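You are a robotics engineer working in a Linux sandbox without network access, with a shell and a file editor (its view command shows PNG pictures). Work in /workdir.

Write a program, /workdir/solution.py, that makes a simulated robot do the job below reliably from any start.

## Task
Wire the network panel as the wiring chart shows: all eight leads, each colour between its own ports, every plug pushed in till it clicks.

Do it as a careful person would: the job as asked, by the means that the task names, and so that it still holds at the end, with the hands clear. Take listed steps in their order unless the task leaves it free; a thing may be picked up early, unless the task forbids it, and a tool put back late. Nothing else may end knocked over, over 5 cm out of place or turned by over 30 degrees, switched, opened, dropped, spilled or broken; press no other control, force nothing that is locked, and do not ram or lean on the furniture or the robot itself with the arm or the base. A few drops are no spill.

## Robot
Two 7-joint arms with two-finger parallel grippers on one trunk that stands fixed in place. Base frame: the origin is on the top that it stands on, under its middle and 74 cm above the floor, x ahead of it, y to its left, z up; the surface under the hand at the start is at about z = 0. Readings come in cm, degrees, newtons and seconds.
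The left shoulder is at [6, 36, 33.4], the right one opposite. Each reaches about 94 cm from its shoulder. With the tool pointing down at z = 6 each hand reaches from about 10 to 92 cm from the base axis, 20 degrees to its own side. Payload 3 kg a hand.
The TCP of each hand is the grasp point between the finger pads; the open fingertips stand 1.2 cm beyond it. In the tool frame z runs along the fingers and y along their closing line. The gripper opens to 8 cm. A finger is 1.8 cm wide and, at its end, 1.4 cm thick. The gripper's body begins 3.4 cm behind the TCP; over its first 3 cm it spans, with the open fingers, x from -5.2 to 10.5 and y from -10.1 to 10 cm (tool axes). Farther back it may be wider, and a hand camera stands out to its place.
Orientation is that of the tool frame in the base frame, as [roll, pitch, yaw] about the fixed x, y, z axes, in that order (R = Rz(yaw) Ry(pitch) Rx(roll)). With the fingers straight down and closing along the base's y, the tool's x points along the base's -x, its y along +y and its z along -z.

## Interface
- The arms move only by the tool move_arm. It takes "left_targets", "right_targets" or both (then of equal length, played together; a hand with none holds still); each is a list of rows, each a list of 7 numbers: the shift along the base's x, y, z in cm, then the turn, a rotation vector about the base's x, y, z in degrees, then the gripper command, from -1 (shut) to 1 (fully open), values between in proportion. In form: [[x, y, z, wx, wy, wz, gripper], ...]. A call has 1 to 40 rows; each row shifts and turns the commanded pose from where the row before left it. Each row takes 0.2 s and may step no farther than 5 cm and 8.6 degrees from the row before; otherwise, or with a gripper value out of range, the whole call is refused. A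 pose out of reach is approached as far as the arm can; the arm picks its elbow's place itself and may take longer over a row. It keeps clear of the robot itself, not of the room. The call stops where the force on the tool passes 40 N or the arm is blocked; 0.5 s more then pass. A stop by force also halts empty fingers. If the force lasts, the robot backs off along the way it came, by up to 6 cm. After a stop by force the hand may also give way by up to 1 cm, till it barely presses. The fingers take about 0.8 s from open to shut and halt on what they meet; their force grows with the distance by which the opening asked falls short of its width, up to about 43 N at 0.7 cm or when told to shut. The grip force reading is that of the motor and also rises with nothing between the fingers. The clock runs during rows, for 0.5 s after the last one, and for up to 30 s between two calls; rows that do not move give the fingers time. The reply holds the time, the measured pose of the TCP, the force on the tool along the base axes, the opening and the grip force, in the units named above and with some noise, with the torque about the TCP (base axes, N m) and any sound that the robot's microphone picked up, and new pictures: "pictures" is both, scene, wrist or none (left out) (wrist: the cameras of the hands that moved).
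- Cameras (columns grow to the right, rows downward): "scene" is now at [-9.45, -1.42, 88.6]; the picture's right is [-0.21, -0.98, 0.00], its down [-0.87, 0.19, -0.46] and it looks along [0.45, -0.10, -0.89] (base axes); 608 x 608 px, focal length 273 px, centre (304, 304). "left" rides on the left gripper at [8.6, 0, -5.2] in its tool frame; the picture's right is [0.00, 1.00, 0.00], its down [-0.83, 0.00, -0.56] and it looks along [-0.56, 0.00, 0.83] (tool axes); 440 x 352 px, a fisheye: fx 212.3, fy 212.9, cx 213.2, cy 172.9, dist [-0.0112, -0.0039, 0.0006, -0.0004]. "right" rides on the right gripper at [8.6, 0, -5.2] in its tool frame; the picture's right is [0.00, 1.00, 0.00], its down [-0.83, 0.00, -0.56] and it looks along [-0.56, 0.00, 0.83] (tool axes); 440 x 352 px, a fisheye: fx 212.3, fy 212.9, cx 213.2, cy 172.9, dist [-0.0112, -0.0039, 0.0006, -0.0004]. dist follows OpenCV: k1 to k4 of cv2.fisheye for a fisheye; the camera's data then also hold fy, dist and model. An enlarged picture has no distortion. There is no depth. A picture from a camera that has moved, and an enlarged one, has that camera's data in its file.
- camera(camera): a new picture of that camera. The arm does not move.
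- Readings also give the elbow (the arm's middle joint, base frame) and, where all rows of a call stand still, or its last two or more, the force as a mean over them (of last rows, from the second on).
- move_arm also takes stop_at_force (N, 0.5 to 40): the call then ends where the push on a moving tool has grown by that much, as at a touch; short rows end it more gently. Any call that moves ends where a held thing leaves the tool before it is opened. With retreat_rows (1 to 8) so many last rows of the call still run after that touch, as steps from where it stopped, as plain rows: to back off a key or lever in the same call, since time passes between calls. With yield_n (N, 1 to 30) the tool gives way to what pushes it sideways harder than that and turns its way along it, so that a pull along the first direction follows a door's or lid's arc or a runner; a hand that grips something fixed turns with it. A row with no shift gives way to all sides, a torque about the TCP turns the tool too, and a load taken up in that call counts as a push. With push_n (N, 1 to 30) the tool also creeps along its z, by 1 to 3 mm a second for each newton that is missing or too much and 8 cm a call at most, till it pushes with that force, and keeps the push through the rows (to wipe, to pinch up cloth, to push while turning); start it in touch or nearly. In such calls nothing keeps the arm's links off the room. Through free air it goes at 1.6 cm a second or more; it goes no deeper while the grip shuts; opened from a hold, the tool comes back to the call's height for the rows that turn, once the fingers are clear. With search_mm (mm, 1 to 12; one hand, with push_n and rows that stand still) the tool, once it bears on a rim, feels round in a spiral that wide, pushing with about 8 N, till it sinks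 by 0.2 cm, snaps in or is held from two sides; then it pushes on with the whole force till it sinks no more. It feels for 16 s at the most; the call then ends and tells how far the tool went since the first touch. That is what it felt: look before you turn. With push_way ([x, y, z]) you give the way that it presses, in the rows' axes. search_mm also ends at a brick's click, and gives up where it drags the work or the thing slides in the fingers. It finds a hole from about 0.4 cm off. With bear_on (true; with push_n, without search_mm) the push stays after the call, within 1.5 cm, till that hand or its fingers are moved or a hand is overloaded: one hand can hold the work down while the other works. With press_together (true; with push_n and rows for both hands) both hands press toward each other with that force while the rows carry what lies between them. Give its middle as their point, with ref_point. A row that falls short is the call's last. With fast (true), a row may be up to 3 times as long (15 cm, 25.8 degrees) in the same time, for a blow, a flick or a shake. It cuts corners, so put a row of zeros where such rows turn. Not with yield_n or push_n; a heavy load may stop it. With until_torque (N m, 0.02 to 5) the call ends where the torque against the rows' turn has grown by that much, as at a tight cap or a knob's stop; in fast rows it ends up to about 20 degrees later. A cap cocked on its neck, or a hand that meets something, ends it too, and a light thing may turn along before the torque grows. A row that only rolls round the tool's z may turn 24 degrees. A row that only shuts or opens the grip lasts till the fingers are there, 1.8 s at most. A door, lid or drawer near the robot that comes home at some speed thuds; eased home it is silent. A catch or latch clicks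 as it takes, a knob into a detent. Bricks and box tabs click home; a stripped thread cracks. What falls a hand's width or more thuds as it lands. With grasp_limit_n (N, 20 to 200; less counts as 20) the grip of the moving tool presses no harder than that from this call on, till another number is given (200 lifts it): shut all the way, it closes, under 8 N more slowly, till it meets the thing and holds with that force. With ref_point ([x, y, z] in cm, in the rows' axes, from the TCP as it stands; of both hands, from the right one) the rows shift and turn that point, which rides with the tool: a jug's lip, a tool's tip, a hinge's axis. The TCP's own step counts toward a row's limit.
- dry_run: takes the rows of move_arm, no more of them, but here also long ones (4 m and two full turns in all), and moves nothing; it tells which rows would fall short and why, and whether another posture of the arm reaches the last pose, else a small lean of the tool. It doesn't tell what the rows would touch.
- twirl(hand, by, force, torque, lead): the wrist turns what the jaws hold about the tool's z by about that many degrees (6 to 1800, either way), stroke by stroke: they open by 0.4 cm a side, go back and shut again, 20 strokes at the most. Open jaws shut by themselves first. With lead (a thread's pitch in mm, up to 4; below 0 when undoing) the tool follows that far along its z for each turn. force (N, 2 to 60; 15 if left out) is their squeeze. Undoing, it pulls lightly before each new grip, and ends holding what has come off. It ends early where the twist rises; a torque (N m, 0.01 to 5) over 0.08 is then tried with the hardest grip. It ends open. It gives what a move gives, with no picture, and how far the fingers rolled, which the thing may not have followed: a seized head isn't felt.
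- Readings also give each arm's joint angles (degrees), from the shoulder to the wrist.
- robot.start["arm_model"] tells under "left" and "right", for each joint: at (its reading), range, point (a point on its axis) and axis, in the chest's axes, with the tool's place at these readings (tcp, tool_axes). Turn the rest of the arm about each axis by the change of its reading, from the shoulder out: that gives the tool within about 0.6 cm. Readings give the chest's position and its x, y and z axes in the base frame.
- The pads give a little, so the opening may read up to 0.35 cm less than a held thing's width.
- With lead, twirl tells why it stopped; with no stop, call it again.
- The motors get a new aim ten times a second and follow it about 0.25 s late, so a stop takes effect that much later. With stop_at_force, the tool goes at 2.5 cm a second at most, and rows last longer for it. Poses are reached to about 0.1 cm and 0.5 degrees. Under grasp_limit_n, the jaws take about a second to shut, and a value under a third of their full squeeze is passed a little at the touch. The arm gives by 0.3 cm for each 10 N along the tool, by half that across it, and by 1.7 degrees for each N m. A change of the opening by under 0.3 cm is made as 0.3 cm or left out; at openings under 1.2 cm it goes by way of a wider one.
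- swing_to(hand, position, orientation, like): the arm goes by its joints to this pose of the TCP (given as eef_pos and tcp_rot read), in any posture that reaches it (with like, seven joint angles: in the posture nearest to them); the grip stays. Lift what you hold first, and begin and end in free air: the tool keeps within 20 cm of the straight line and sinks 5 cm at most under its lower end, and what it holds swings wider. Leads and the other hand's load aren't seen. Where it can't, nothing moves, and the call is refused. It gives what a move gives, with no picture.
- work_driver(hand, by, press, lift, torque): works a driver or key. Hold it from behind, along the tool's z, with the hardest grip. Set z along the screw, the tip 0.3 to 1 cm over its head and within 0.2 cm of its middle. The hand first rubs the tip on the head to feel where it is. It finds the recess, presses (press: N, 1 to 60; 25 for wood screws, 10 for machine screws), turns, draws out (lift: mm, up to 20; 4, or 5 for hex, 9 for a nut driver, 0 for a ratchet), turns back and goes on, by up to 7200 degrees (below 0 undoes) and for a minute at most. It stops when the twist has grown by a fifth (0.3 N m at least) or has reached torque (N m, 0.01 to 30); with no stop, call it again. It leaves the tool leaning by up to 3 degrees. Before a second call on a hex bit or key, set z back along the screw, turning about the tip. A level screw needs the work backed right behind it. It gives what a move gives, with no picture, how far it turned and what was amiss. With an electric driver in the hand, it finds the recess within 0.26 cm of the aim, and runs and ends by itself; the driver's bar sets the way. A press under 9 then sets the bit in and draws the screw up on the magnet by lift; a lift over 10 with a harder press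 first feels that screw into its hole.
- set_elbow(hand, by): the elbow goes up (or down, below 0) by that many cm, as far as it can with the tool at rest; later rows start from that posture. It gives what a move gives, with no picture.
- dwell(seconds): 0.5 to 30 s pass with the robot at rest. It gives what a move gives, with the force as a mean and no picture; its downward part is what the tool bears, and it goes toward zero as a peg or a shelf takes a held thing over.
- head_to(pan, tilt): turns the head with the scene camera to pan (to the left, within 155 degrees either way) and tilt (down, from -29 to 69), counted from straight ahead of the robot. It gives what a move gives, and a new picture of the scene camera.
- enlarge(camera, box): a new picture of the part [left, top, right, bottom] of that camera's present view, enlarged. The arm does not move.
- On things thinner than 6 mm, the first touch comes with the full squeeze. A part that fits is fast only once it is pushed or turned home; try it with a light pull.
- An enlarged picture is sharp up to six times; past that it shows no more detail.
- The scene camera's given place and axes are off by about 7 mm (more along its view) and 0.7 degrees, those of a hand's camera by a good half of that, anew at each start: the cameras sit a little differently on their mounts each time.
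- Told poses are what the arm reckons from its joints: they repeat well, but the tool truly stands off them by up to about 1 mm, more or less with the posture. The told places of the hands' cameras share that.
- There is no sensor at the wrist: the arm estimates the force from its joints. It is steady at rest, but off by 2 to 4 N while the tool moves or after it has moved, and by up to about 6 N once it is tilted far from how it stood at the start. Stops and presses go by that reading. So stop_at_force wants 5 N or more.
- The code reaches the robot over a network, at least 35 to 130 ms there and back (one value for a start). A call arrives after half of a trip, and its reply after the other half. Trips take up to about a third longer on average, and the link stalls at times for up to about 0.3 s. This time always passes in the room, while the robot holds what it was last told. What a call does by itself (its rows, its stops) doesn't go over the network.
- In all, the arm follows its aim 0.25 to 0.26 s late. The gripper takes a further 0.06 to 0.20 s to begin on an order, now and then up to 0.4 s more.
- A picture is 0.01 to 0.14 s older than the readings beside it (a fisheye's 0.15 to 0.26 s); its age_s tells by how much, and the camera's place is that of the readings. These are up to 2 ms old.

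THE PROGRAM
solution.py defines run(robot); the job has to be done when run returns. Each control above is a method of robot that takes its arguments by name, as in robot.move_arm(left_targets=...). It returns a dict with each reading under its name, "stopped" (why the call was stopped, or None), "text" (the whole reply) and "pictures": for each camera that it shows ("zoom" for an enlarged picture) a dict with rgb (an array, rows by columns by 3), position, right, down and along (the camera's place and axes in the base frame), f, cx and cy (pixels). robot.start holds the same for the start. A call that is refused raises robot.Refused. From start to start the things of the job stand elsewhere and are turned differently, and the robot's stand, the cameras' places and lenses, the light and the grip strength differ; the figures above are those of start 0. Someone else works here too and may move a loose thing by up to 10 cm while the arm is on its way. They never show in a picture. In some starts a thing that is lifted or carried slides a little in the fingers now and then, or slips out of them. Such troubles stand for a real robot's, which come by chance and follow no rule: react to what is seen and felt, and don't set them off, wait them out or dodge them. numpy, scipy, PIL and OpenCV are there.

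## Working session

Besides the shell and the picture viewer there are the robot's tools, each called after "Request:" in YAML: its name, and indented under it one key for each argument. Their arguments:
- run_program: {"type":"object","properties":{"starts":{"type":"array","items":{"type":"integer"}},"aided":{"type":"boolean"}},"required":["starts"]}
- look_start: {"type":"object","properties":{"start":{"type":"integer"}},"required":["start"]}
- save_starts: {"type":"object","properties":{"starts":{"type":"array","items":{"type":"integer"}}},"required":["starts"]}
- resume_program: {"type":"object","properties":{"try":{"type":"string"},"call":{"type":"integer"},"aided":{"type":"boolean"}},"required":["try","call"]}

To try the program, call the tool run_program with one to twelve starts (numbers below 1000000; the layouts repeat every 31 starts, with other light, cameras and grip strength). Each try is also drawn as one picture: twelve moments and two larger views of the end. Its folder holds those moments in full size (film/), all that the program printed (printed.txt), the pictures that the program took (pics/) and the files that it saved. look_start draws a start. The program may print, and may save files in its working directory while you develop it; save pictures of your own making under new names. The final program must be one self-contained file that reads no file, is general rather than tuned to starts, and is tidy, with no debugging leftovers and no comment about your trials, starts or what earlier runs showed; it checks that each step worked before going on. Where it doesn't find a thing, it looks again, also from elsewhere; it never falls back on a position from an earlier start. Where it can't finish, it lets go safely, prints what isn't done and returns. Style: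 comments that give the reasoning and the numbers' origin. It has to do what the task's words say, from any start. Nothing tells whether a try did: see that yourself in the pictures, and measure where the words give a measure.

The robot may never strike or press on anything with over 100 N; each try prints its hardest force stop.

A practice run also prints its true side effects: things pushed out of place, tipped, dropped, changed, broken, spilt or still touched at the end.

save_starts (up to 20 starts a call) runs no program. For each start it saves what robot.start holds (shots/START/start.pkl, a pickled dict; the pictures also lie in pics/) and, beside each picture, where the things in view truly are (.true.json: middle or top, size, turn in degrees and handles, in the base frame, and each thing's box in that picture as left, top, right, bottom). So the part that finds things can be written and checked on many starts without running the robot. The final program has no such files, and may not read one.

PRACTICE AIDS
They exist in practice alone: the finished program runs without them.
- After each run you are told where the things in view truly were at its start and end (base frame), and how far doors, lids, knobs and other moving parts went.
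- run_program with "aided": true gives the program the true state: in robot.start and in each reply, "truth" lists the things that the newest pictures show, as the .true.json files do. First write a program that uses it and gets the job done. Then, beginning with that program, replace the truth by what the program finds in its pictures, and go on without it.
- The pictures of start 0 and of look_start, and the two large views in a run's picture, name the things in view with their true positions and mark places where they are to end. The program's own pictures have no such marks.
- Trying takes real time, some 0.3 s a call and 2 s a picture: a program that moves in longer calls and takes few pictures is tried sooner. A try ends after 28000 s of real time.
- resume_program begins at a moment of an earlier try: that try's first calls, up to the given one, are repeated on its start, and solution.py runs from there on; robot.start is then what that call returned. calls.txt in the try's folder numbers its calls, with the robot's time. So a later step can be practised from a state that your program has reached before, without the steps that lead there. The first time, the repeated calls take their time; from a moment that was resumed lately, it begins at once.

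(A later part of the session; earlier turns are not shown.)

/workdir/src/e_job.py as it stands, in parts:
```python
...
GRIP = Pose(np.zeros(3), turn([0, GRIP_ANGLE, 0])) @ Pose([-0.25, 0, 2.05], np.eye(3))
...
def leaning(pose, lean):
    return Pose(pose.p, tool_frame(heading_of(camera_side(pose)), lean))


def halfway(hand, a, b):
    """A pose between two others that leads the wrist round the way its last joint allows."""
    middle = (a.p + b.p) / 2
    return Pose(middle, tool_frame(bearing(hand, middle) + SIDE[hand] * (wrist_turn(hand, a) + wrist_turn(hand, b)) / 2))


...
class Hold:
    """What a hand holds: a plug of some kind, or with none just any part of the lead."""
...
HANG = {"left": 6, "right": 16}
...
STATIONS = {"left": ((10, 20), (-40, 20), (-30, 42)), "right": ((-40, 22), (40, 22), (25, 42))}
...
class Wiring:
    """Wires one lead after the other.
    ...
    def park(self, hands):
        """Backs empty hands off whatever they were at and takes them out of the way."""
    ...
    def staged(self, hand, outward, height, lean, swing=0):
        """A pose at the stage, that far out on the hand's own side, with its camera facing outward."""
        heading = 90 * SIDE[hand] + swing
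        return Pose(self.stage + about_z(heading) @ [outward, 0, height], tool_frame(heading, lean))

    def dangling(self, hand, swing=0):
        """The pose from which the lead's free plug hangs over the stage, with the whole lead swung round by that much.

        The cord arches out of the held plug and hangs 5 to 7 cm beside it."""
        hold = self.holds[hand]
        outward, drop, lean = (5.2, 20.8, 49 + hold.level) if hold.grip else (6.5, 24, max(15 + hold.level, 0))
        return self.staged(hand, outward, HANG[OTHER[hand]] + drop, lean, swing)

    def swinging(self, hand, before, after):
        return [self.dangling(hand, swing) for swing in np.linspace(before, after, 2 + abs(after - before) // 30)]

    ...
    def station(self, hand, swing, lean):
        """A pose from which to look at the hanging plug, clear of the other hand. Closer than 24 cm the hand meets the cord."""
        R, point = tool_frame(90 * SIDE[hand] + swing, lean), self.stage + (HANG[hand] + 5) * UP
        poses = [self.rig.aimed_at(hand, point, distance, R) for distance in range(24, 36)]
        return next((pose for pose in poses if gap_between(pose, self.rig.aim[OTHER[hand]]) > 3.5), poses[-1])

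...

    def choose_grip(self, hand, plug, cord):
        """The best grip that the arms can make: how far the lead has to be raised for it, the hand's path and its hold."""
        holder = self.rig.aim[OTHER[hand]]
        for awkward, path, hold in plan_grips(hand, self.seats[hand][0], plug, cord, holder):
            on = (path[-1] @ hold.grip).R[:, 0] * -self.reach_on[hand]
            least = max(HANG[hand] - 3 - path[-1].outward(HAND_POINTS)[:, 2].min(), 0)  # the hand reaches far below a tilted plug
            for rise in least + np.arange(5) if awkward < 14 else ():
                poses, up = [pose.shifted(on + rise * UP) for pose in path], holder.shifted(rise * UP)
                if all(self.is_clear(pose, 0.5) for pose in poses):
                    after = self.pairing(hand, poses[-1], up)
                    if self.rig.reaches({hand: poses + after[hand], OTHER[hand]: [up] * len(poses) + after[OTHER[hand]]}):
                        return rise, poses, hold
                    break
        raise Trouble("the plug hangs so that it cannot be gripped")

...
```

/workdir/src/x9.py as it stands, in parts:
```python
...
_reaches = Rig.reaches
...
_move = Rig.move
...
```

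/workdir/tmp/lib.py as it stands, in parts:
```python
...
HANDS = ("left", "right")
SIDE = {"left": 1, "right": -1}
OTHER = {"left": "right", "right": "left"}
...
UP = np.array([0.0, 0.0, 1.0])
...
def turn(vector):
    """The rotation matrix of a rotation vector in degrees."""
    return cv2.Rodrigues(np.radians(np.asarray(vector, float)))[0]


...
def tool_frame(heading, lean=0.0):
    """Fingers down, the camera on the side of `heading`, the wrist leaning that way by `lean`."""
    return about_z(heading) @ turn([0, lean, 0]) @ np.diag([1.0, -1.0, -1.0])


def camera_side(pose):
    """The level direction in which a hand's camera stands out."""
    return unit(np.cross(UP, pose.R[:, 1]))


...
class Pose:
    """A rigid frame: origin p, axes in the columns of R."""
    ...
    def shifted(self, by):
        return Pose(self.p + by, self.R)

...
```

```bash
cd /workdir && cat > src/x7.py <<'E'


def run(robot):
    j = Wiring(robot); rig = j.rig
    j.stage = np.array([45, 22, 0.]); j.park(HANDS)
    def old(hand, taking, holding):
        holder = OTHER[hand]; low = j.staged(hand, 6, min(taking.p[2] + 6, 24), 30)
        return {hand: [taking.shifted(2 * UP), low, j.staged(hand, 7, 26, 20)],
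                holder: [holding.shifted([0, SIDE[holder], -2])] * 2 + [j.staged(holder, 7, 26, 20)]}
    def new(hand, taking, holding):
        holder = OTHER[hand]; low = j.staged(hand, 6, min(taking.p[2] + 6, 24), 30); st = j.dangling(holder)
        aside = Pose([*st.p[:2], holding.p[2]], st.R).shifted([0, SIDE[holder], -2])
        return {hand: [taking.shifted(2 * UP), low, j.staged(hand, 7, 26, 20)], holder: [aside] * 2 + [j.staged(holder, 7, 26, 20)]}
    try:
        for hand in ('right', 'left'):
            holder = OTHER[hand]
            for hold in (Hold('lan', 1.4, None, 0), Hold('lan', 1.4, GRIP)):
                j.holds = {holder: hold}
                for swing in (60, -60):
                    j.park(HANDS)
                    ready = j.staged(hand, 17, 30, 15); hp = j.swinging(holder, 0, swing); high = leaning(hp[0], 12).shifted((17 - HANG[hand]) * UP)
                    ok = _move(rig, {hand: [halfway(hand, rig.aim[hand], ready), ready], holder: [halfway(holder, rig.aim[holder], high), high] + hp})
                    ok2 = _move(rig, {hand: [j.station(hand, *STATIONS[hand][2])]})
                    out = []
                    for hd in (80, 115, 135):
                        for lean in (30, 50):
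                            for roll in (-14, 14):
                                taking = Pose(j.stage + (HANG[hand] + 2) * UP, tool_frame(SIDE[hand] * hd, lean) @ turn([roll, 0, 0])); h = rig.aim[holder]
                                pre = [taking.shifted(6 * camera_side(taking)), taking]
                                if not _reaches(rig, {hand: pre, holder: [h, h]}): out.append('--'); continue
                                s = ''
                                for f in (old, new):
                                    a = f(hand, taking, h); s += 'xY'[_reaches(rig, {hand: pre + a[hand], holder: [h, h] + a[holder]})]
                                out.append(s)
                    print(hand, 'grip' if hold.grip else 'top ', swing, ok, ok2, ' '.join(out))
                    _move(rig, {holder: j.swinging(holder, swing, 0), hand: [ready]})
    except Exception: traceback.print_exc(file=sys.stdout)
E
./mk src/x7.py
```

```text
(no output)
```

Request:
run_program:
  starts: [0]

```text
start 0: the program ran to its end; ended at 158 s after 266 calls; force stops 0; side effects: none; picture: runs/037_start0/film.png
truly, at the start (base frame, cm): yellow network lead middle [42.9, 17.8, 0.2]; yellow network plug middle [30.8, 15.6, 0.7], turned -78.0 degrees; yellow network plug middle [55.0, 20.9, 0.7], turned -78.0 degrees; white usb lead middle [36.7, 24.4, 0.3]; white usb plug middle [25.2, 27.8, 0.5], turned -102.0 degrees; white usb plug middle [48.0, 20.4, 0.5], turned -109.0 degrees; black power lead middle [32.0, 23.9, 0.4]; black power plug middle [19.6, 22.8, 0.6], turned -83.0 degrees; black power plug middle [44.3, 24.1, 0.7], turned -91.0 degrees; black power lead middle [25.9, 26.0, 0.9]; black power plug middle [15.1, 20.0, 0.6], turned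 115.0 degrees; black power plug middle [36.4, 32.6, 0.6], turned 125.0 degrees; blue network lead middle [32.0, -30.8, 0.2]; blue network plug middle [19.6, -30.8, 0.7], turned -90.0 degrees; blue network plug middle [44.4, -30.8, 0.7], turned -90.0 degrees; green network lead middle [38.5, -39.1, 0.2]
truly, at the end (base frame, cm): yellow network lead middle [42.9, 17.8, 0.2]; yellow network plug middle [30.8, 15.6, 0.7], turned -78.0 degrees; yellow network plug middle [55.0, 20.9, 0.7], turned -78.0 degrees; white usb lead middle [36.7, 24.4, 0.3]; white usb plug middle [25.2, 27.8, 0.5], turned -102.0 degrees; white usb plug middle [48.0, 20.4, 0.5], turned -109.0 degrees; black power lead middle [32.0, 23.9, 0.4]; black power plug middle [19.6, 22.8, 0.6], turned -83.0 degrees; black power plug middle [44.3, 24.1, 0.7], turned -91.0 degrees; black power lead middle [25.9, 26.0, 0.9]; black power plug middle [15.1, 20.0, 0.6], turned 115.0 degrees; black power plug middle [36.4, 32.6, 0.6], turned 125.0 degrees; blue network lead middle [32.0, -30.8, 0.2]; blue network plug middle [19.6, -30.8, 0.7], turned -90.0 degrees; blue network plug middle [44.4, -30.8, 0.7], turned -90.0 degrees; green network lead middle [38.5, -39.1, 0.2]
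right top  60 True True YY YY YY YY YY xY YY YY YY -- xY YY
right top  -60 True True YY YY YY YY YY YY YY YY YY YY YY xx
right grip 60 True True YY xx YY YY YY -- YY YY xx -- YY YY
right grip -60 True True -- YY YY YY YY YY YY YY YY YY YY xx
left top  60 True True YY YY YY YY YY YY YY YY Yx YY -- YY
left top  -60 True True -- -- YY YY -- -- xY YY -- -- -- YY
left grip 60 True True Yx -- YY -- -- -- xY YY -- -- xx YY
left grip -60 True True -- -- xY xY -- -- -- xY -- -- -- --
```

```bash
cd /workdir && grep -v "swing " runs/037*/printed.txt | cut -c1-200
```

```text
right top  60 True True YY YY YY YY YY xY YY YY YY -- xY YY
right top  -60 True True YY YY YY YY YY YY YY YY YY YY YY xx
right grip 60 True True YY xx YY YY YY -- YY YY xx -- YY YY
right grip -60 True True -- YY YY YY YY YY YY YY YY YY YY xx
left top  60 True True YY YY YY YY YY YY YY YY Yx YY -- YY
left top  -60 True True -- -- YY YY -- -- xY YY -- -- -- YY
left grip 60 True True Yx -- YY -- -- -- xY YY -- -- xx YY
left grip -60 True True -- -- xY xY -- -- -- xY -- -- -- --
```

```bash
cd /workdir && python - <<'E'
s=open('src/x7.py').read()
s=s.replace("""    try:
        for hand in ('right'""","""    def mk(unswing, out, down, up):
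        def f(hand, taking, holding):
            holder = OTHER[hand]; low = j.staged(hand, 6, min(taking.p[2] + 6, 24), 30); st = j.dangling(holder) if unswing else holding
            aside = Pose([*st.p[:2], holding.p[2]], st.R).shifted([0, out * SIDE[holder], -down])
            return {hand: [taking.shifted(up * UP), low, j.staged(hand, 7, 26, 20)], holder: [aside] * 2 + [j.staged(holder, 7, 26, 20)]}
        return f
    FS = [mk(1, 4, 2, 2), mk(0, 5, 2, 2), mk(1, 4, 1, 1), mk(1, 6, 3, 0.5)]
    try:
        for hand in ('right'""").replace("for f in (old, new)","for f in FS")
open('src/x7.py','w').write(s)
E
./mk src/x7.py
```

```text
(no output)
```

Request:
run_program:
  starts: [0]

```text
start 0: the program ran to its end; ended at 176 s after 408 calls; force stops 0; side effects: none; picture: runs/038_start0/film.png
truly, at the start (base frame, cm): yellow network lead middle [42.9, 17.8, 0.2]; yellow network plug middle [30.8, 15.6, 0.7], turned -78.0 degrees; yellow network plug middle [55.0, 20.9, 0.7], turned -78.0 degrees; white usb lead middle [36.7, 24.4, 0.3]; white usb plug middle [25.2, 27.8, 0.5], turned -102.0 degrees; white usb plug middle [48.0, 20.4, 0.5], turned -109.0 degrees; black power lead middle [32.0, 23.9, 0.4]; black power plug middle [19.6, 22.8, 0.6], turned -83.0 degrees; black power plug middle [44.3, 24.1, 0.7], turned -91.0 degrees; black power lead middle [25.9, 26.0, 0.9]; black power plug middle [15.1, 20.0, 0.6], turned 115.0 degrees; black power plug middle [36.4, 32.6, 0.6], turned 125.0 degrees; blue network lead middle [32.0, -30.8, 0.2]; blue network plug middle [19.6, -30.8, 0.7], turned -90.0 degrees; blue network plug middle [44.4, -30.8, 0.7], turned -90.0 degrees; green network lead middle [38.5, -39.1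, 0.2]
truly, at the end (base frame, cm): yellow network lead middle [42.9, 17.8, 0.2]; yellow network plug middle [30.8, 15.6, 0.7], turned -78.0 degrees; yellow network plug middle [55.0, 20.9, 0.7], turned -78.0 degrees; white usb lead middle [36.7, 24.4, 0.3]; white usb plug middle [25.2, 27.8, 0.5], turned -102.0 degrees; white usb plug middle [48.0, 20.4, 0.5], turned -109.0 degrees; black power lead middle [32.0, 23.9, 0.4]; black power plug middle [19.6, 22.8, 0.6], turned -83.0 degrees; black power plug middle [44.3, 24.1, 0.7], turned -91.0 degrees; black power lead middle [25.9, 26.0, 0.9]; black power plug middle [15.1, 20.0, 0.6], turned 115.0 degrees; black power plug middle [36.4, 32.6, 0.6], turned 125.0 degrees; blue network lead middle [32.0, -30.8, 0.2]; blue network plug middle [19.6, -30.8, 0.7], turned -90.0 degrees; blue network plug middle [44.4, -30.8, 0.7], turned -90.0 degrees; green network lead middle [38.5, -39.1, 0.2]
right top  60 True True YYYY YYYY YYYY YYYY YYYY YYYY YYYY YYYY YYYY -- YYYY YYYY
right top  -60 True True YYYY YYYY YYYY YYYY YYYY YYYY YYYY YYYY YYYY YYYY YYYY xxxY
right grip 60 True True YYYY xxYx YYYY YYYY YYYY -- YYYY YYYY xxYx -- YYYY YYYY
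right grip -60 True True -- YYYY YYYY YYYY YYYY YYYY YYYY YYYY YYYY YYYY YYYY xxxY
left top  60 True True YYYY YxYx YYYY YYYY YYYY YYYY YYYY YYYY xYxx YYYY YYYY YYYY
left top  -60 True True -- -- YYYY YYYY -- -- YYYY YYYY -- -- -- YYYY
left grip 60 True True YYYY -- YYYY -- -- -- YYYY YYYY -- -- -- YYYY
left grip -60 True True -- -- YYYY YYYY -- -- -- YYYY -- -- -- xxxx
```

```bash
cd /workdir && grep -v "swing " runs/038*/printed.txt | cut -c1-200
```

```text
right top  60 True True YYYY YYYY YYYY YYYY YYYY YYYY YYYY YYYY YYYY -- YYYY YYYY
right top  -60 True True YYYY YYYY YYYY YYYY YYYY YYYY YYYY YYYY YYYY YYYY YYYY xxxY
right grip 60 True True YYYY xxYx YYYY YYYY YYYY -- YYYY YYYY xxYx -- YYYY YYYY
right grip -60 True True -- YYYY YYYY YYYY YYYY YYYY YYYY YYYY YYYY YYYY YYYY xxxY
left top  60 True True YYYY YxYx YYYY YYYY YYYY YYYY YYYY YYYY xYxx YYYY YYYY YYYY
left top  -60 True True -- -- YYYY YYYY -- -- YYYY YYYY -- -- -- YYYY
left grip 60 True True YYYY -- YYYY -- -- -- YYYY YYYY -- -- -- YYYY
left grip -60 True True -- -- YYYY YYYY -- -- -- YYYY -- -- -- xxxx
```

```bash
cd /workdir && python - <<'E'
s=open('src/e_job.py').read()
old=s[s.index('        holder = OTHER[hand]\n        low = self.staged(hand, 6'):s.index('    def choose_grip')]
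new='''        holder = OTHER[hand]
        low = self.staged(hand, 6, min(taking.p[2] + 6, 24), 30)
        aside = self.dangling(holder).shifted([0, 4 * SIDE[holder], 0])  # swung round, it overhangs the other wrist
        aside.p[2] = holding.p[2] - 1
        return {hand: [taking.shifted(UP), low, self.staged(hand, 7, 26, 20)],
                holder: [aside, aside, self.staged(holder, 7, 26, 20)]}

'''
s=s.replace(old,new)
open('src/e_job.py','w').write(s)
E
./mk; cp -r src tmp/src_v6
```

```text
(no output)
```

Request:
run_program:
  starts: [103,104,105,108,127,143]

```text
start 103: the program ran to its end; ended at 855 s after 540 calls; force stops 0; side effects: none; picture: runs/039_start103/film.png
truly, at the start (base frame, cm): yellow network lead middle [37.8, 11.3, 0.2]; yellow network plug middle [25.5, 12.4, 0.7], turned -95.0 degrees; yellow network plug middle [50.1, 10.1, 0.7], turned -95.0 degrees; white usb lead middle [36.0, 16.5, 0.2]; white usb plug middle [23.8, 16.4, 0.5], turned -89.0 degrees; white usb plug middle [48.2, 16.9, 0.5], turned -88.0 degrees; black power lead middle [42.4, 20.8, 0.2]; black power plug middle [30.1, 20.6, 0.6], turned -89.0 degrees; black power plug middle [54.6, 20.6, 0.6], turned -90.0 degrees; black power lead middle [33.1, 28.0, 0.2]; black power plug middle [20.9, 27.0, 0.6], turned -85.0 degrees; black power plug middle [45.2, 29.0, 0.6], turned -85.0 degrees; blue network lead middle [40.1, -36.9, 0.2]; blue network plug middle [27.7, -37.6, 0.7], turned -87.0 degrees; blue network plug middle [52.5, -36.3, 0.7], turned -87.0 degrees; green network lead middle [39.1, -43.0, 0.3]
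truly, at the end (base frame, cm): yellow network lead middle [34.3, -4.0, 9.0]; yellow network plug middle [30.1, -10.7, 4.5], turned 89.0 degrees; yellow network plug middle [41.4, 2.3, 4.5], turned -90.0 degrees; white usb lead middle [28.2, -2.6, 10.7]; white usb plug middle [30.2, -7.4, 4.7], turned 90.0 degrees; white usb plug middle [30.1, 0.6, 4.7], turned -89.0 degrees; black power lead middle [34.4, -11.5, 9.3]; black power plug middle [30.1, -14.2, 4.7], turned 121.0 degrees; black power plug middle [41.3, -12.4, 4.7], turned -125.0 degrees; black power lead middle [33.9, -20.9, 9.4]; black power plug middle [30.1, -27.1, 4.7], turned 122.0 degrees; black power plug middle [41.3, -16.0, 4.7], turned -128.0 degrees; blue network lead middle [34.1, -24.4, 8.9]; blue network plug middle [30.1, -17.6, 4.5], turned 91.0 degrees; blue network plug middle [41.2, -30.7, 4.5], turned -90.0 degrees; green network lead middle [27.9, -26.4, 10.7]

[666s c419] no reach <genexpr> {'right': [34.0, -44.0, 42.0]} 
[682s c429]  hang left [0.5 0.8 6.3] ax[-0. -1.] hd13 [(1, 0.81, 0.84, 0.02)] [0.81]
[682s c430]  plan c0.5 hd126 roll16 gap12  
[690s c434]   shut 1.11
[693s c436]   grip left [ 0.55 -0.16 -2.07] 0.82
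[710s c447]  hang right [-0.9 -0.6 16.5] ax[-7.  5.] hd4 [(1, 0.74, 0.79, 0.02)] [0.74]
[710s c448]  plan c0.2 hd-89 roll-12 gap10  
[717s c452]   shut 1.11
[720s c454]   grip right [ 0.19  0.07 -1.97] 0.83
[721s c455] elbow right [  0  20  52 119  -4  34 -39] [ 10  17  42 119   4  34 -44] [-0.    0.01  0.03] clock: 721.0
[721s c456] joints stage left [  2 -20   4] [10 17 42]
[726s c457] joints port left [13 32 28] [-2 -8 31]
[726s c458]   grip left [ 0.07  0.03 -1.99] 0.8
[726s c459]   port [-0.02 -0.  ]
[730s c461]    press 20  off [ 0.04 -0.02] depth 0.92 [ 0.1 -0.4 -0. ] SNAP
[742s c465] joints port right [-29 -20   7] [ 2 23 29]
[742s c466]   grip right [-0.01 -0.03 -1.92] 0.81
[742s c467]   port [-0.07  0.02]
[746s c469]    press 20  off [0.06 0.01] depth 0.95 [-0.4 -0.6 -0.3] SNAP
[754s c474]  panel [-0.01 -0.03] -0.0 chart [25.7  7.2]
[754s c474] == SUPPLY D left power 0
[754s c474] == DOORBELL POWER right power 0
[765s c485]  gripped right power lean 0 skew 0 [ 37.  -56.    1.5] moved [-0.3  0. ] 1.04 [(0.88, 0.01)]
[783s c495]  hang left [0.5 0.6 6.1] ax[-2. -0.] hd-7 [(1, 0.78, 0.83, 0.01)] [0.78]
[783s c496]  plan c0.4 hd126 roll16 gap11  
[791s c500]   shut 1.11
[794s c502]   grip left [ 0.09 -0.12 -1.91] 0.82
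[810s c513]  hang right [-1.   0.3 16.6] ax[-6.  8.] hd7 [(1, 0.71, 0.8, 0.04)] [0.71]
[810s c514]  plan c0.2 hd-88 roll-12 gap10  
[817s c518]   shut 1.11
[819s c520]   grip right [ 0.51  0.03 -2.02] 0.8
[821s c521] elbow right [ -4  22  56 118  -8  34 -35] [  3  19  49 119  -2  34 -40] [ 0.01 -0.   -0.01] clock: 820.7
[821s c522] joints stage right [ -9 -21  14] [ 3 19 49]
[826s c523] joints port right [17 21 35] [-15  14  26]
[826s c524]   grip right [ 0.03 -0.01 -1.95] 0.83
[826s c525]   port [0.01 0.03]
[830s c527]    press 20  off [-0.1  -0.01] depth 0.98 [-0.2 -0.3 -0.3] SNAP
[842s c531] joints port left [17 61 47] [-40 -20  18]
[842s c532]   grip left [ 0.07  0.02 -1.9 ] 0.82
[842s c533]   port [-0.11  0.02]
[846s c535]    press 20  off [-0.06  0.01] depth 0.94 [ 0.  -0.2  0.3] SNAP
[854s c540]  panel [-0.03 -0.02] -0.0 chart [25.7  7.2]
all eight leads are plugged in
[854s c540] wall 2307 {'move_arm': 1812, 'enlarge': 279, 'dry_run': 52, 'dwell': 82, 'set_elbow': 35}

start 104: the program ran to its end; ended at 881 s after 573 calls; force stops 0; side effects: none; picture: runs/039_start104/film.png
truly, at the start (base frame, cm): yellow network lead middle [47.7, 22.2, 0.2]; yellow network plug middle [35.3, 21.8, 0.7], turned -88.0 degrees; yellow network plug middle [60.1, 22.5, 0.7], turned -88.0 degrees; white usb lead middle [41.0, 28.0, 0.2]; white usb plug middle [29.0, 28.3, 0.5], turned -88.0 degrees; white usb plug middle [53.3, 29.2, 0.5], turned -88.0 degrees; black power lead middle [29.0, 30.6, 0.2]; black power plug middle [16.7, 30.2, 0.6], turned -90.0 degrees; black power plug middle [41.1, 30.0, 0.6], turned -90.0 degrees; black power lead middle [41.2, 38.9, 0.2]; black power plug middle [29.0, 39.7, 0.6], turned -94.0 degrees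; black power plug middle [53.4, 38.1, 0.6], turned -94.0 degrees; blue network lead middle [34.3, -27.1, 0.2]; blue network plug middle [21.9, -26.7, 0.7], turned -92.0 degrees; blue network plug middle [46.7, -27.6, 0.7], turned -92.0 degrees; green network lead middle [31.3, -32.5, 0.2]
truly, at the end (base frame, cm): yellow network lead middle [32.8, 6.8, 9.0]; yellow network plug middle [40.0, 13.0, 4.5], turned 90.0 degrees; yellow network plug middle [28.7, 0.0, 4.5], turned -91.0 degrees; white usb lead middle [25.3, 7.3, 9.1]; white usb plug middle [28.8, 11.4, 4.7], turned 91.0 degrees; white usb plug middle [28.8, 3.4, 4.8], turned -92.0 degrees; black power lead middle [32.0, -9.9, 8.0]; black power plug middle [28.7, -16.3, 4.7], turned 86.0 degrees; black power plug middle [39.9, -5.2, 4.7], turned -125.0 degrees; black power lead middle [32.9, -0.7, 9.2]; black power plug middle [28.7, -3.4, 4.7], turned 123.0 degrees; black power plug middle [39.9, -1.7, 4.7], turned -125.0 degrees; blue network lead middle [33.1, -13.0, 7.3]; blue network plug middle [28.7, -6.8, 4.5], turned 90.0 degrees; blue network plug middle [39.8, -20.0, 4.5], turned -90.0 degrees; green network lead middle [26.8, -15.6, 10.6]
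c483]  plan c0.2 hd-88 roll-12 gap10  
[748s c487]   shut 1.09
[751s c489]   grip right [ 0.41 -0.04 -1.88] 0.79
[752s c490] elbow right [ 23  30  37  99  -9  39 -30] [ 30  28  28  99  -2  39 -35] [-0.02  0.06  0.04] clock: 752.1
[752s c491] joints stage left [  0 -20 -10] [30 28 28]
[757s c492] joints port left [23 19 10] [12 -1 31]
[757s c493]   grip left [-0.13 -0.13 -1.86] 0.77
[757s c494]   port [ 0.07 -0.01]
[761s c496]    press 20  off [0.07 0.04] depth 0.88 [ 0.  -0.1  0.2] SNAP
[772s c500] joints port right [-14 -20  -7] [13 31 29]
[772s c501]   grip right [ 0.37 -0.07 -1.88] 0.77
[772s c502]   port [-0.12 -0.07]
[776s c504]    press 20  off [-0.14 -0.  ] depth 0.95 [ 0.  -0.2  0.1] SNAP
[784s c509]  panel [0.01 0.02] 0.0 chart [22.5  1.1]
[784s c509] == SUPPLY D left power 55
[784s c509] == DOORBELL POWER right power -55
[795s c517]  gripped right power lean -25 skew 0 [ 32.3 -35.5   1.8] moved [-0.2  0.1] 1.01 [(0.7, 0.0)]
[812s c527]  hang left [ 1.5 -0.2  6.3] ax[ 4. -5.] hd-5 [(1, 0.75, 0.84, 0.03)] [0.75]
[812s c528]  plan c0.6 hd106 roll20 gap13  
[818s c532]   shut 1.09
[821s c534]   grip left [ 0.59  0.03 -1.8 ] 0.75
[836s c542]   text: right hand out of reach, approached as far as the arm can: row 7 (row 7: the arm would meet the other arm; short by 1.2 cm and 7.0 degrees)
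[836s c542] short see_hanging right [51.4 23.3 32.9] [-6.1  0.   0. ] [ -0.  -0. -38.] [ -7 -30   9 142  -4  67 -88] [-109  -22  161   96   27   48  -53]
[838s c545]  hang right [-0.3 -0.5 16.9] ax[-10.   8.] hd26 [(1, 0.71, 0.68, 0.04)] [0.71]
[838s c546]  plan c0.1 hd-88 roll-12 gap10  
[844s c550]   shut 1.09
[847s c552]   grip right [ 0.25 -0.01 -1.93] 0.8
[847s c553] joints stage right [ -1 -20  -9] [-77 -43 120]
[851s c554] joints port right [22  6 26] [-27  12  47]
[851s c555]   grip right [ 0.17 -0.06 -1.92] 0.83
[851s c556]   port [-0.12  0.  ]
[855s c558]    press 20  off [ 0.03 -0.03] depth 0.5 [-0.3  0.2 -0.2] 
[857s c559]    press 28  off [0.05 0.  ] depth 0.93 [-0.8  0.3 -0.2] SNAP
[867s c563] joints port left [16 28 31] [-59 -24  35]
[867s c564]   grip left [ 0.35 -0.04 -1.8 ] 0.8
[867s c565]   port [0.04 0.11]
[870s c567]    press 20  off [-0.08 -0.03] depth 0.45 [ 0. -0.  0.] 
[873s c568]    press 28  off [-0.09 -0.01] depth 0.97 [-0.2  0.2  0.1] SNAP
[880s c573]  panel [-0.04 -0.04] 0.0 chart [22.5  1. ]
all eight leads are plugged in
[880s c573] wall 2257 {'move_arm': 1768, 'enlarge': 270, 'dry_run': 39, 'dwell': 91, 'swing_to': 16, 'set_elbow': 15}

start 105: the program ran to its end; ended at 884 s after 544 calls; force stops 0; side effects: none; picture: runs/039_start105/film.png
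truly, at the start (base frame, cm): yellow network lead middle [40.9, 22.8, 0.2]; yellow network plug middle [28.6, 22.2, 0.7], turned -85.0 degrees; yellow network plug middle [53.3, 24.1, 0.7], turned -85.0 degrees; white usb lead middle [31.1, 24.9, 0.2]; white usb plug middle [18.9, 21.6, 0.5], turned -80.0 degrees; white usb plug middle [42.9, 26.1, 0.5], turned -80.0 degrees; black power lead middle [40.8, 34.8, 0.4]; black power plug middle [29.1, 38.7, 0.6], turned -108.0 degrees; black power plug middle [52.3, 30.9, 0.6], turned -109.0 degrees; black power lead middle [37.3, 38.0, 0.2]; black power plug middle [26.0, 33.1, 0.6], turned -66.0 degrees; black power plug middle [48.6, 42.7, 0.6], turned -67.0 degrees; blue network lead middle [41.1, -25.8, 0.5]; blue network plug middle [28.7, -24.2, 0.7], turned -97.0 degrees; blue network plug middle [53.3, -28.3, 0.7], turned -105.0 degrees; green network lead middle [38.0, -26.4, 0.2]
truly, at the end (base frame, cm): yellow network lead middle [30.3, 7.9, 9.0]; yellow network plug middle [25.8, 1.3, 4.6], turned 87.0 degrees; yellow network plug middle [37.6, 13.7, 4.5], turned -92.0 degrees; white usb lead middle [23.3, 9.1, 10.1]; white usb plug middle [26.0, 4.6, 4.7], turned 86.0 degrees; white usb plug middle [26.3, 12.6, 4.7], turned -93.0 degrees; black power lead middle [30.0, 0.5, 9.2]; black power plug middle [25.6, -2.2, 4.7], turned 121.0 degrees; black power plug middle [36.9, -0.9, 4.8], turned -144.0 degrees; black power lead middle [29.1, -8.9, 9.6]; black power plug middle [25.0, -15.0, 4.7], turned 122.0 degrees; black power plug middle [36.7, -4.5, 4.8], turned -166.0 degrees; blue network lead middle [29.2, -12.6, 8.8]; blue network plug middle [25.5, -5.6, 4.5], turned 88.0 degrees; blue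 network plug middle [36.0, -19.2, 4.6], turned -93.0 degrees; green network lead middle [22.6, -14.2, 10.4]
.7] ax[-8.  5.] hd-1 [(1, 0.7, 0.77, 0.03)] [0.7]
[738s c455]  plan c0.2 hd-108 roll-12 gap9  
[745s c459]   shut 1.09
[748s c461]   grip right [ 0.25  0.06 -1.91] 0.81
[750s c462] elbow left [  21  -23  -31  152   10   51 -105] [  10  -21  -20  151   16   52 -109] [0.   0.01 0.03] clock: 749.5
[750s c463] joints stage left [ 10 -21 -20] [-81 -39 126]
[755s c464] joints port left [34 17 -1] [-18  -6  66]
[755s c465]   grip left [ 0.23  0.01 -2.06] 0.81
[755s c466]   port [-0.12  0.01]
[759s c468]    press 20  off [-0.1   0.04] depth 0.94 [ 1.  -0.4  0.5] SNAP
[771s c472] joints port right [ -3 -20 -18] [-4 36 49]
[771s c473]   grip right [ 0.19  0.02 -1.98] 0.78
[771s c474]   port [-0.07  0.04]
[775s c476]    press 20  off [-0.12  0.01] depth 0.92 [ 0.1 -0.  -0.2] SNAP
[783s c481]  panel [-0.02 -0.01] 0.0 chart [30.2  3.2]
[783s c481] == SUPPLY D left power 0
[783s c481] == DOORBELL POWER right power 0
[794s c489]  gripped right power lean 0 skew 0 [ 41.6 -45.7   1.5] moved [-0.  -0.2] 1.02 [(0.82, 0.0)]
[794s c490] no reach <genexpr> {'right': [34.0, -44.0, 42.0]} 
[811s c500]  hang left [-0.1  0.8  6. ] ax[-2. -2.] hd-23 [(1, 0.53, 0.71, 0.07)] [0.53]
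[811s c501]  plan c0.4 hd126 roll16 gap12  
[819s c505]   shut 1.09
[823s c507]   grip left [ 0.43 -0.11 -2.02] 0.78
[840s c515]   text: right hand out of reach, approached as far as the arm can: row 7 (row 7: the arm would meet the other arm; short by 0.6 cm and 4.0 degrees)
[840s c515] short see_hanging right [51.4 23.3 32.6] [-5.3 -0.  -0. ] [ -0.  -0. -33.] [  4 -29   0 143  -9  67 -83] [-112  -23  163   94   28   51  -60]
[841s c518]  hang right [-1.  -0.7 16.9] ax[-12.   2.] hd-18 [(1, 0.75, 0.77, 0.02)] [0.75]
[841s c519]  plan c0.1 hd-89 roll-12 gap9  
[848s c523]   shut 1.09
[850s c525]   grip right [ 0.27  0.06 -1.86] 0.78
[850s c526] joints stage right [ 10 -21 -20] [-79 -40 123]
[856s c527] joints port right [38  2 13] [-21  17  47]
[856s c528]   grip right [ 0.27  0.04 -1.89] 0.82
[856s c529]   port [-0.07  0.03]
[860s c531]    press 20  off [-0.04 -0.02] depth 0.91 [ 0.2 -0.4 -0.3] SNAP
[872s c535] joints port left [34 31 15] [-61 -24  36]
[872s c536]   grip left [ 0.37  0.03 -2.03] 0.8
[872s c537]   port [-0.11 -0.01]
[876s c539]    press 20  off [-0.17 -0.01] depth 0.97 [-1.3 -0.1 -0.5] SNAP
[884s c544]  panel [-0.01 -0.04] 0.2 chart [30.2  3.3]
all eight leads are plugged in
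[884s c544] wall 2329 {'move_arm': 1817, 'enlarge': 290, 'dry_run': 51, 'dwell': 89, 'set_elbow': 27, 'swing_to': 6}

start 108: the program ran to its end; ended at 908 s after 546 calls; force stops 0; side effects: none; picture: runs/039_start108/film.png
truly, at the start (base frame, cm): yellow network lead middle [36.9, 10.8, 0.2]; yellow network plug middle [24.4, 10.7, 0.7], turned -90.0 degrees; yellow network plug middle [49.2, 10.8, 0.7], turned -90.0 degrees; white usb lead middle [42.6, 18.5, 0.2]; white usb plug middle [30.8, 16.9, 0.5], turned -76.0 degrees; white usb plug middle [54.5, 22.7, 0.5], turned -76.0 degrees; black power lead middle [35.1, 20.8, 0.2]; black power plug middle [22.9, 21.0, 0.6], turned -91.0 degrees; black power plug middle [47.3, 20.6, 0.6], turned -91.0 degrees; black power lead middle [31.3, 27.8, 0.2]; black power plug middle [19.1, 26.2, 0.6], turned -83.0 degrees; black power plug middle [43.4, 29.4, 0.6], turned -83.0 degrees; blue network lead middle [41.1, -36.6, 0.2]; blue network plug middle [28.7, -36.4, 0.7], turned -91.0 degrees; blue network plug middle [53.5, -36.9, 0.7], turned -91.0 degrees; green network lead middle [37.4, -41.9, 0.2]
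truly, at the end (base frame, cm): yellow network lead middle [34.4, -2.3, 9.1]; yellow network plug middle [30.5, -9.3, 4.6], turned 91.0 degrees; yellow network plug middle [41.1, 4.2, 4.5], turned -87.0 degrees; white usb lead middle [28.2, -1.6, 10.3]; white usb plug middle [30.4, -6.1, 4.8], turned 92.0 degrees; white usb plug middle [30.0, 2.1, 4.7], turned -88.0 degrees; black power lead middle [34.8, -9.8, 9.4]; black power plug middle [30.7, -12.8, 4.7], turned 127.0 degrees; black power plug middle [41.8, -10.4, 4.7], turned -130.0 degrees; black power lead middle [34.8, -19.2, 9.6]; black power plug middle [31.3, -25.6, 4.8], turned 127.0 degrees; black power plug middle [41.9, -14.0, 4.7], turned -157.0 degrees; blue network lead middle [35.3, -22.7, 8.9]; blue network plug middle [30.9, -16.2, 4.5], turned 93.0 degrees; blue network plug middle [42.6, -28.7, 4.5], turned -88.0 degrees; green network lead middle [28.9, -25.1, 10.6]
lan c0.2 hd-88 roll-12 gap10  
[758s c460]   shut 1.1
[760s c462]   grip right [ 0.21 -0.03 -1.95] 0.83
[760s c463] joints stage left [ 10 -21  -7] [-74 -28 118]
[766s c464] joints port left [24 27 14] [-79  21 100]
[766s c465]   grip left [ 0.01 -0.03 -2.08] 0.76
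[766s c466]   port [-0.14 -0.04]
[770s c468]    press 20  off [0.11 0.03] depth 0.91 [ 0.2 -0.1  0.2] SNAP
[782s c472] joints port right [-15 -20  -6] [-30  50  65]
[782s c473]   grip right [ 0.27 -0.05 -1.99] 0.78
[782s c474]   port [-0.05 -0.03]
[786s c476]    press 20  off [-0.14  0.  ] depth 0.83 [-2.1 -1.9 -0. ] SNAP
[799s c480] swing right [-133   42  119  138  -39   71  -81] [ -11  -20  -10  141   -4   58 -109]
[799s c482]  panel [-0.   -0.04] -0.0 chart [23.7 -1. ]
[799s c482] == SUPPLY D left power 0
[799s c482] == DOORBELL POWER right power 0
[811s c490]  gripped right power lean 0 skew 0 [ 42.5 -56.9   1.6] moved [-0.3 -0.1] 1.05 [(0.88, 0.0)]
[811s c491] no reach <genexpr> {'right': [35.0, -55.0, 42.0]} 
[829s c501]  hang left [ 0.4 -0.1  6.1] ax[-0. -3.] hd12 [(1, 0.77, 0.85, 0.03)] [0.77]
[829s c502]  plan c0.6 hd125 roll16 gap11  
[836s c506]   shut 1.1
[839s c508]   grip left [ 0.03 -0.13 -2.02] 0.81
[856s c516]   text: right hand out of reach, approached as far as the arm can: row 6 (row 6: the arm would meet the other arm; short by 0.6 cm and 4.0 degrees)
[856s c516] short see_hanging right [51.4 14.5 32.6] [-6.4  0.  -0. ] [ -0.  -0. -40.] [ -3 -28  17 140   0  68 -78] [-101  -10  150  114   27   44  -58]
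[858s c519]  hang right [-0.8  0.4 16.5] ax[-9.  7.] hd25 [(1, 0.74, 0.78, 0.03)] [0.74]
[858s c520]  plan c0.2 hd-107 roll-12 gap9  
[865s c524]   shut 1.1
[868s c526]   grip right [ 0.35 -0.03 -1.99] 0.81
[868s c527] joints stage right [  3 -21   1] [-77 -25 124]
[874s c528] joints port right [25 17 26] [-59  48  72]
[874s c529]   grip right [ 0.15 -0.03 -2.03] 0.84
[874s c530]   port [-0.09  0.02]
[878s c532]    press 20  off [0.16 0.01] depth 0.93 [ 0.3 -0.  -0. ] SNAP
[891s c536] swing right [-136   40  121  139  -36   69  -83] [ -11  -20  -10  141   -4   58 -108]
[895s c537] joints port left [20 54 39] [-11 -20 -10]
[895s c538]   grip left [-0.01 -0.   -2.01] 0.83
[895s c539]   port [-0.23  0.01]
[899s c541]    press 20  off [0.09 0.01] depth 0.87 [-0.2 -0.2  0. ] SNAP
[907s c546]  panel [ 0.02 -0.03] -0.0 chart [23.8 -1. ]
all eight leads are plugged in
[907s c546] wall 2329 {'move_arm': 1811, 'enlarge': 299, 'dry_run': 53, 'dwell': 87, 'set_elbow': 24, 'swing_to': 16}

start 127: the program ran to its end; ended at 949 s after 591 calls; force stops 0; side effects: none; picture: runs/039_start127/film.png
truly, at the start (base frame, cm): yellow network lead middle [35.7, 11.6, 0.3]; yellow network plug middle [23.3, 11.7, 0.7], turned -91.0 degrees; yellow network plug middle [48.1, 11.5, 0.7], turned -90.0 degrees; white usb lead middle [25.3, 12.4, 0.2]; white usb plug middle [13.6, 8.9, 0.5], turned -73.0 degrees; white usb plug middle [37.0, 16.0, 0.5], turned -73.0 degrees; black power lead middle [46.2, 22.0, 0.2]; black power plug middle [33.9, 21.1, 0.6], turned -86.0 degrees; black power plug middle [58.3, 22.8, 0.6], turned -86.0 degrees; black power lead middle [33.5, 24.8, 0.2]; black power plug middle [21.6, 21.8, 0.6], turned -76.0 degrees;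 black power plug middle [45.3, 27.7, 0.6], turned -76.0 degrees; blue network lead middle [36.5, -37.1, 0.5]; blue network plug middle [24.5, -37.3, 0.7], turned -84.0 degrees; blue network plug middle [48.5, -38.0, 0.7], turned -95.0 degrees; green network lead middle [40.3, -40.8, 0.5]
truly, at the end (base frame, cm): yellow network lead middle [36.4, -3.0, 7.4]; yellow network plug middle [32.6, -9.6, 4.6], turned 93.0 degrees; yellow network plug middle [42.9, 4.2, 4.5], turned -86.0 degrees; white usb lead middle [30.2, -1.6, 10.8]; white usb plug middle [32.4, -6.2, 4.7], turned 93.0 degrees; white usb plug middle [31.8, 1.8, 4.7], turned -86.0 degrees; black power lead middle [36.9, -11.3, 8.2]; black power plug middle [32.8, -13.0, 4.7], turned 112.0 degrees; black power plug middle [43.9, -10.5, 4.7], turned -76.0 degrees; black power lead middle [37.5, -20.1, 7.6]; black power plug middle [33.6, -25.9, 4.8], turned 128.0 degrees; black power plug middle [44.1, -14.0, 4.7], turned -66.0 degrees; blue network lead middle [37.7, -23.1, 7.3]; blue network plug middle [33.0, -16.4, 4.5], turned -86.0 degrees; blue network plug middle [45.0, -28.7, 4.5], turned -86.0 degrees; green network lead middle [31.4, -25.4, 10.7]
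5s c494]  hang right [-0.9  0.  16.5] ax[-9.  6.] hd-7 [(1, 0.69, 0.82, 0.04)] [0.69]
[795s c495]  plan c0.2 hd-107 roll-12 gap9  
[802s c499]   shut 1.12
[804s c501]   grip right [ 0.27 -0.02 -1.87] 0.8
[804s c502] joints stage left [ 20 -22 -16] [-76 -26 121]
[808s c503] joints port left [32 19  5] [-74  18  96]
[808s c504]   grip left [ 0.49  0.06 -1.92] 0.77
[808s c505]   port [-0.    0.04]
[812s c507]    press 20  off [-0.18  0.01] depth 0.58 [ 0.2  0.2 -0.1] 
[815s c508]    press 28  off [-0.19  0.02] depth 1.0 [-0.3  0.2 -0.7] SNAP
[825s c512] joints port right [ -5 -20 -16] [-41  42  64]
[825s c513]   grip right [ 0.33 -0.04 -1.9 ] 0.82
[825s c514]   port [0.02 0.04]
[829s c516]    press 20  off [-0.13  0.01] depth 0.97 [-0.3 -0.2 -0.2] SNAP
[841s c520] swing right [-134   42  120  139  -38   70  -82] [  -7  -20  -14  141   -6   58 -107]
[841s c522]  panel [-0.02  0.02] 0.0 chart [22.  -2.5]
[841s c522] == SUPPLY D left power 55
[841s c522] == DOORBELL POWER right power -55
[852s c533]  gripped right power lean 0 skew -30 [ 41.9 -53.3   1.7] moved [-0.1  0.1] 1.06 [(0.88, 0.0)]
[852s c534] no reach <genexpr> {'right': [34.0, -51.0, 42.0]} 
[870s c544]  hang left [ 0.3 -0.3  5.8] ax[-6. -2.] hd8 [(1, 0.7, 0.82, 0.07)] [0.7]
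[870s c545]  plan c0.3 hd89 roll16 gap13  
[877s c549]   shut 1.13
[879s c551]   grip left [-0.01  0.09 -1.77] 0.79
[898s c562]  hang right [-0.4  0.2 16.5] ax[-3. 11.] hd-4 [(1, 0.67, 0.81, 0.04)] [0.67]
[898s c563]  plan c0.3 hd-124 roll-12 gap8  
[906s c567]   shut 1.12
[909s c569]   grip right [ 0.41 -0.04 -1.93] 0.78
[909s c570] joints stage right [ 13 -21  -9] [-75 -26 121]
[913s c571] joints port right [35 18 16] [-72  44  71]
[913s c572]   grip right [ 0.29 -0.04 -1.92] 0.84
[913s c573]   port [-0.    0.05]
[918s c575]    press 20  off [-0.    0.04] depth 0.53 [-0.3 -0.   0.1] 
[920s c576]    press 28  off [0.   0.04] depth 0.94 [-0.2  0.2  0.1] SNAP
[931s c580] swing right [-138   38  122  139  -34   67  -85] [  -7  -20  -14  141   -6   59 -107]
[934s c581] joints port left [22 40 31] [ -7 -20 -14]
[934s c582]   grip left [ 0.13  0.07 -1.79] 0.8
[934s c583]   port [-0.06 -0.03]
[938s c585]    press 20  off [ 0.01 -0.  ] depth 0.53 [0.3 0.1 0.1] 
[940s c586]    press 28  off [-0.01 -0.02] depth 0.95 [-0.2  0.1  0. ] SNAP
[948s c591]  panel [ 0.   -0.01] 0.0 chart [22.  -2.5]
all eight leads are plugged in
[948s c591] wall 2396 {'move_arm': 1845, 'enlarge': 307, 'dry_run': 72, 'dwell': 78, 'set_elbow': 33, 'swing_to': 18}

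start 143: the program ran to its end; ended at 865 s after 562 calls; force stops 0; side effects: none; picture: runs/039_start143/film.png
truly, at the start (base frame, cm): yellow network lead middle [27.7, 23.6, 0.3]; yellow network plug middle [15.6, 23.6, 0.7], turned -95.0 degrees; yellow network plug middle [40.3, 21.2, 0.7], turned -95.0 degrees; white usb lead middle [43.1, 24.8, 0.2]; white usb plug middle [30.9, 24.7, 0.5], turned -89.0 degrees; white usb plug middle [55.3, 24.9, 0.5], turned -89.0 degrees; black power lead middle [48.0, 30.0, 0.7]; black power plug middle [35.8, 28.3, 0.6], turned -83.0 degrees; black power plug middle [60.0, 31.6, 0.6], turned -83.0 degrees; black power lead middle [41.7, 35.5, 0.2]; black power plug middle [30.5, 40.5, 0.6], turned -114.0 degrees; black power plug middle [52.8, 30.5, 0.6], turned -114.0 degrees; blue network lead middle [31.1, -26.9, 0.2]; blue network plug middle [18.8, -26.3, 0.7], turned -93.0 degrees; blue network plug middle [43.5, -27.6, 0.7], turned -93.0 degrees; green network lead middle [42.9, -31.7, 0.2]
truly, at the end (base frame, cm): yellow network lead middle [31.9, 6.0, 8.1]; yellow network plug middle [28.0, -0.2, 4.5], turned 90.0 degrees; yellow network plug middle [39.1, 13.0, 4.6], turned -90.0 degrees; white usb lead middle [25.4, 7.7, 10.5]; white usb plug middle [27.9, 11.2, 4.8], turned 90.0 degrees; white usb plug middle [28.0, 3.1, 4.7], turned -90.0 degrees; black power lead middle [32.7, -2.9, 8.6]; black power plug middle [28.0, -3.7, 4.7], turned 120.0 degrees; black power plug middle [39.3, -1.8, 4.7], turned -69.0 degrees; black power lead middle [31.9, -10.6, 7.7]; black power plug middle [28.1, -16.5, 4.7], turned 126.0 degrees; black power plug middle [39.2, -5.3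, 4.7], turned -103.0 degrees; blue network lead middle [32.2, -13.4, 7.6]; blue network plug middle [28.0, -7.1, 4.6], turned 91.0 degrees; blue network plug middle [39.3, -20.1, 4.5], turned -90.0 degrees; green network lead middle [25.0, -15.9, 9.2]
lean 0 skew 0 [ 43.2 -37.    1.5] moved [-0.2 -0.1] 1.05 [(0.87, 0.0)]
[687s c441] no reach <genexpr> {'right': [35.0, -35.0, 42.0]} 
[704s c451]  hang left [-0.6  0.3  6.1] ax[-11.  -4.] hd8 [(1, 0.79, 0.86, 0.03)] [0.79]
[704s c452]  plan c0.1 hd89 roll12 gap13  
[710s c456]   shut 1.08
[712s c458]   grip left [ 0.51 -0.15 -2.09] 0.79
[729s c469]  hang right [-1.6 -0.5 15.8] ax[-2. 10.] hd7 [(1, 0.71, 0.83, 0.04)] [0.71]
[729s c470]  plan c0.4 hd-124 roll-12 gap10  
[736s c474]   shut 1.08
[739s c476]   grip right [ 0.63  0.   -1.85] 0.8
[739s c477] joints stage left [  1 -20 -12] [40 27 18]
[743s c478] joints port left [26 10  4] [26 -1 17]
[743s c479]   grip left [ 0.27 -0.05 -2.  ] 0.82
[743s c480]   port [ 0.01 -0.04]
[747s c482]    press 20  off [-0.06  0.04] depth 0.52 [ 0.9 -0.2 -0.6] 
[749s c483]    press 28  off [-0.07  0.02] depth 0.95 [ 0.5 -0.1 -0.6] SNAP
[759s c487] joints port right [ -9 -20 -12] [24 18 18]
[759s c488]   grip right [ 0.43  0.05 -1.8 ] 0.85
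[759s c489]   port [ 0.07 -0.08]
[762s c491]    press 20  off [-0.2  -0.01] depth 1.01 [-0.2 -0.3  0.3] SNAP
[770s c496]  panel [-0.01  0.04] 0.0 chart [21.7  0.8]
[770s c496] == SUPPLY D left power 55
[770s c496] == DOORBELL POWER right power -55
[780s c507]  gripped right power lean 0 skew -15 [ 50.6 -42.4   1.6] moved [ 0.1 -0. ] 1.05 [(0.64, 0.0)]
[799s c517]  hang left [0.4 1.2 6. ] ax[-6.  1.] hd9 [(1, 0.8, 0.86, 0.03)] [0.8]
[799s c518]  plan c0.3 hd90 roll16 gap13  
[805s c522]   shut 1.08
[807s c524]   grip left [ 0.31 -0.09 -2.11] 0.79
[824s c535]  hang right [-0.5  0.1 16.3] ax[-2.  9.] hd-10 [(1, 0.72, 0.82, 0.04)] [0.72]
[824s c536]  plan c0.3 hd-106 roll-12 gap10  
[830s c540]   shut 1.08
[833s c542]   grip right [-0.07  0.05 -1.93] 0.81
[833s c543] joints stage right [  4 -20 -14] [57 26 -2]
[838s c544] joints port right [30  5 19] [ 51   8 -29]
[838s c545]   grip right [-0.03  0.04 -2.01] 0.86
[838s c546]   port [ 0.03 -0.05]
[841s c548]    press 20  off [-0.11 -0.04] depth 0.86 [-0.1  0.  -0.1] SNAP
[851s c552] joints port left [24 25 24] [ 12 -23 -32]
[851s c553]   grip left [ 0.13 -0.02 -2.06] 0.82
[851s c554]   port [ 0.06 -0.09]
[854s c556]    press 20  off [-0.05  0.01] depth 0.53 [0.7 0.7 0.3] 
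[857s c557]    press 28  off [-0.05 -0.02] depth 0.96 [0.1 0.3 0.7] SNAP
[864s c562]  panel [-0.03  0.04] 0.0 chart [21.7  0.8]
all eight leads are plugged in
[864s c562] wall 2338 {'move_arm': 1842, 'enlarge': 259, 'dry_run': 54, 'dwell': 85, 'set_elbow': 25, 'swing_to': 6}
```

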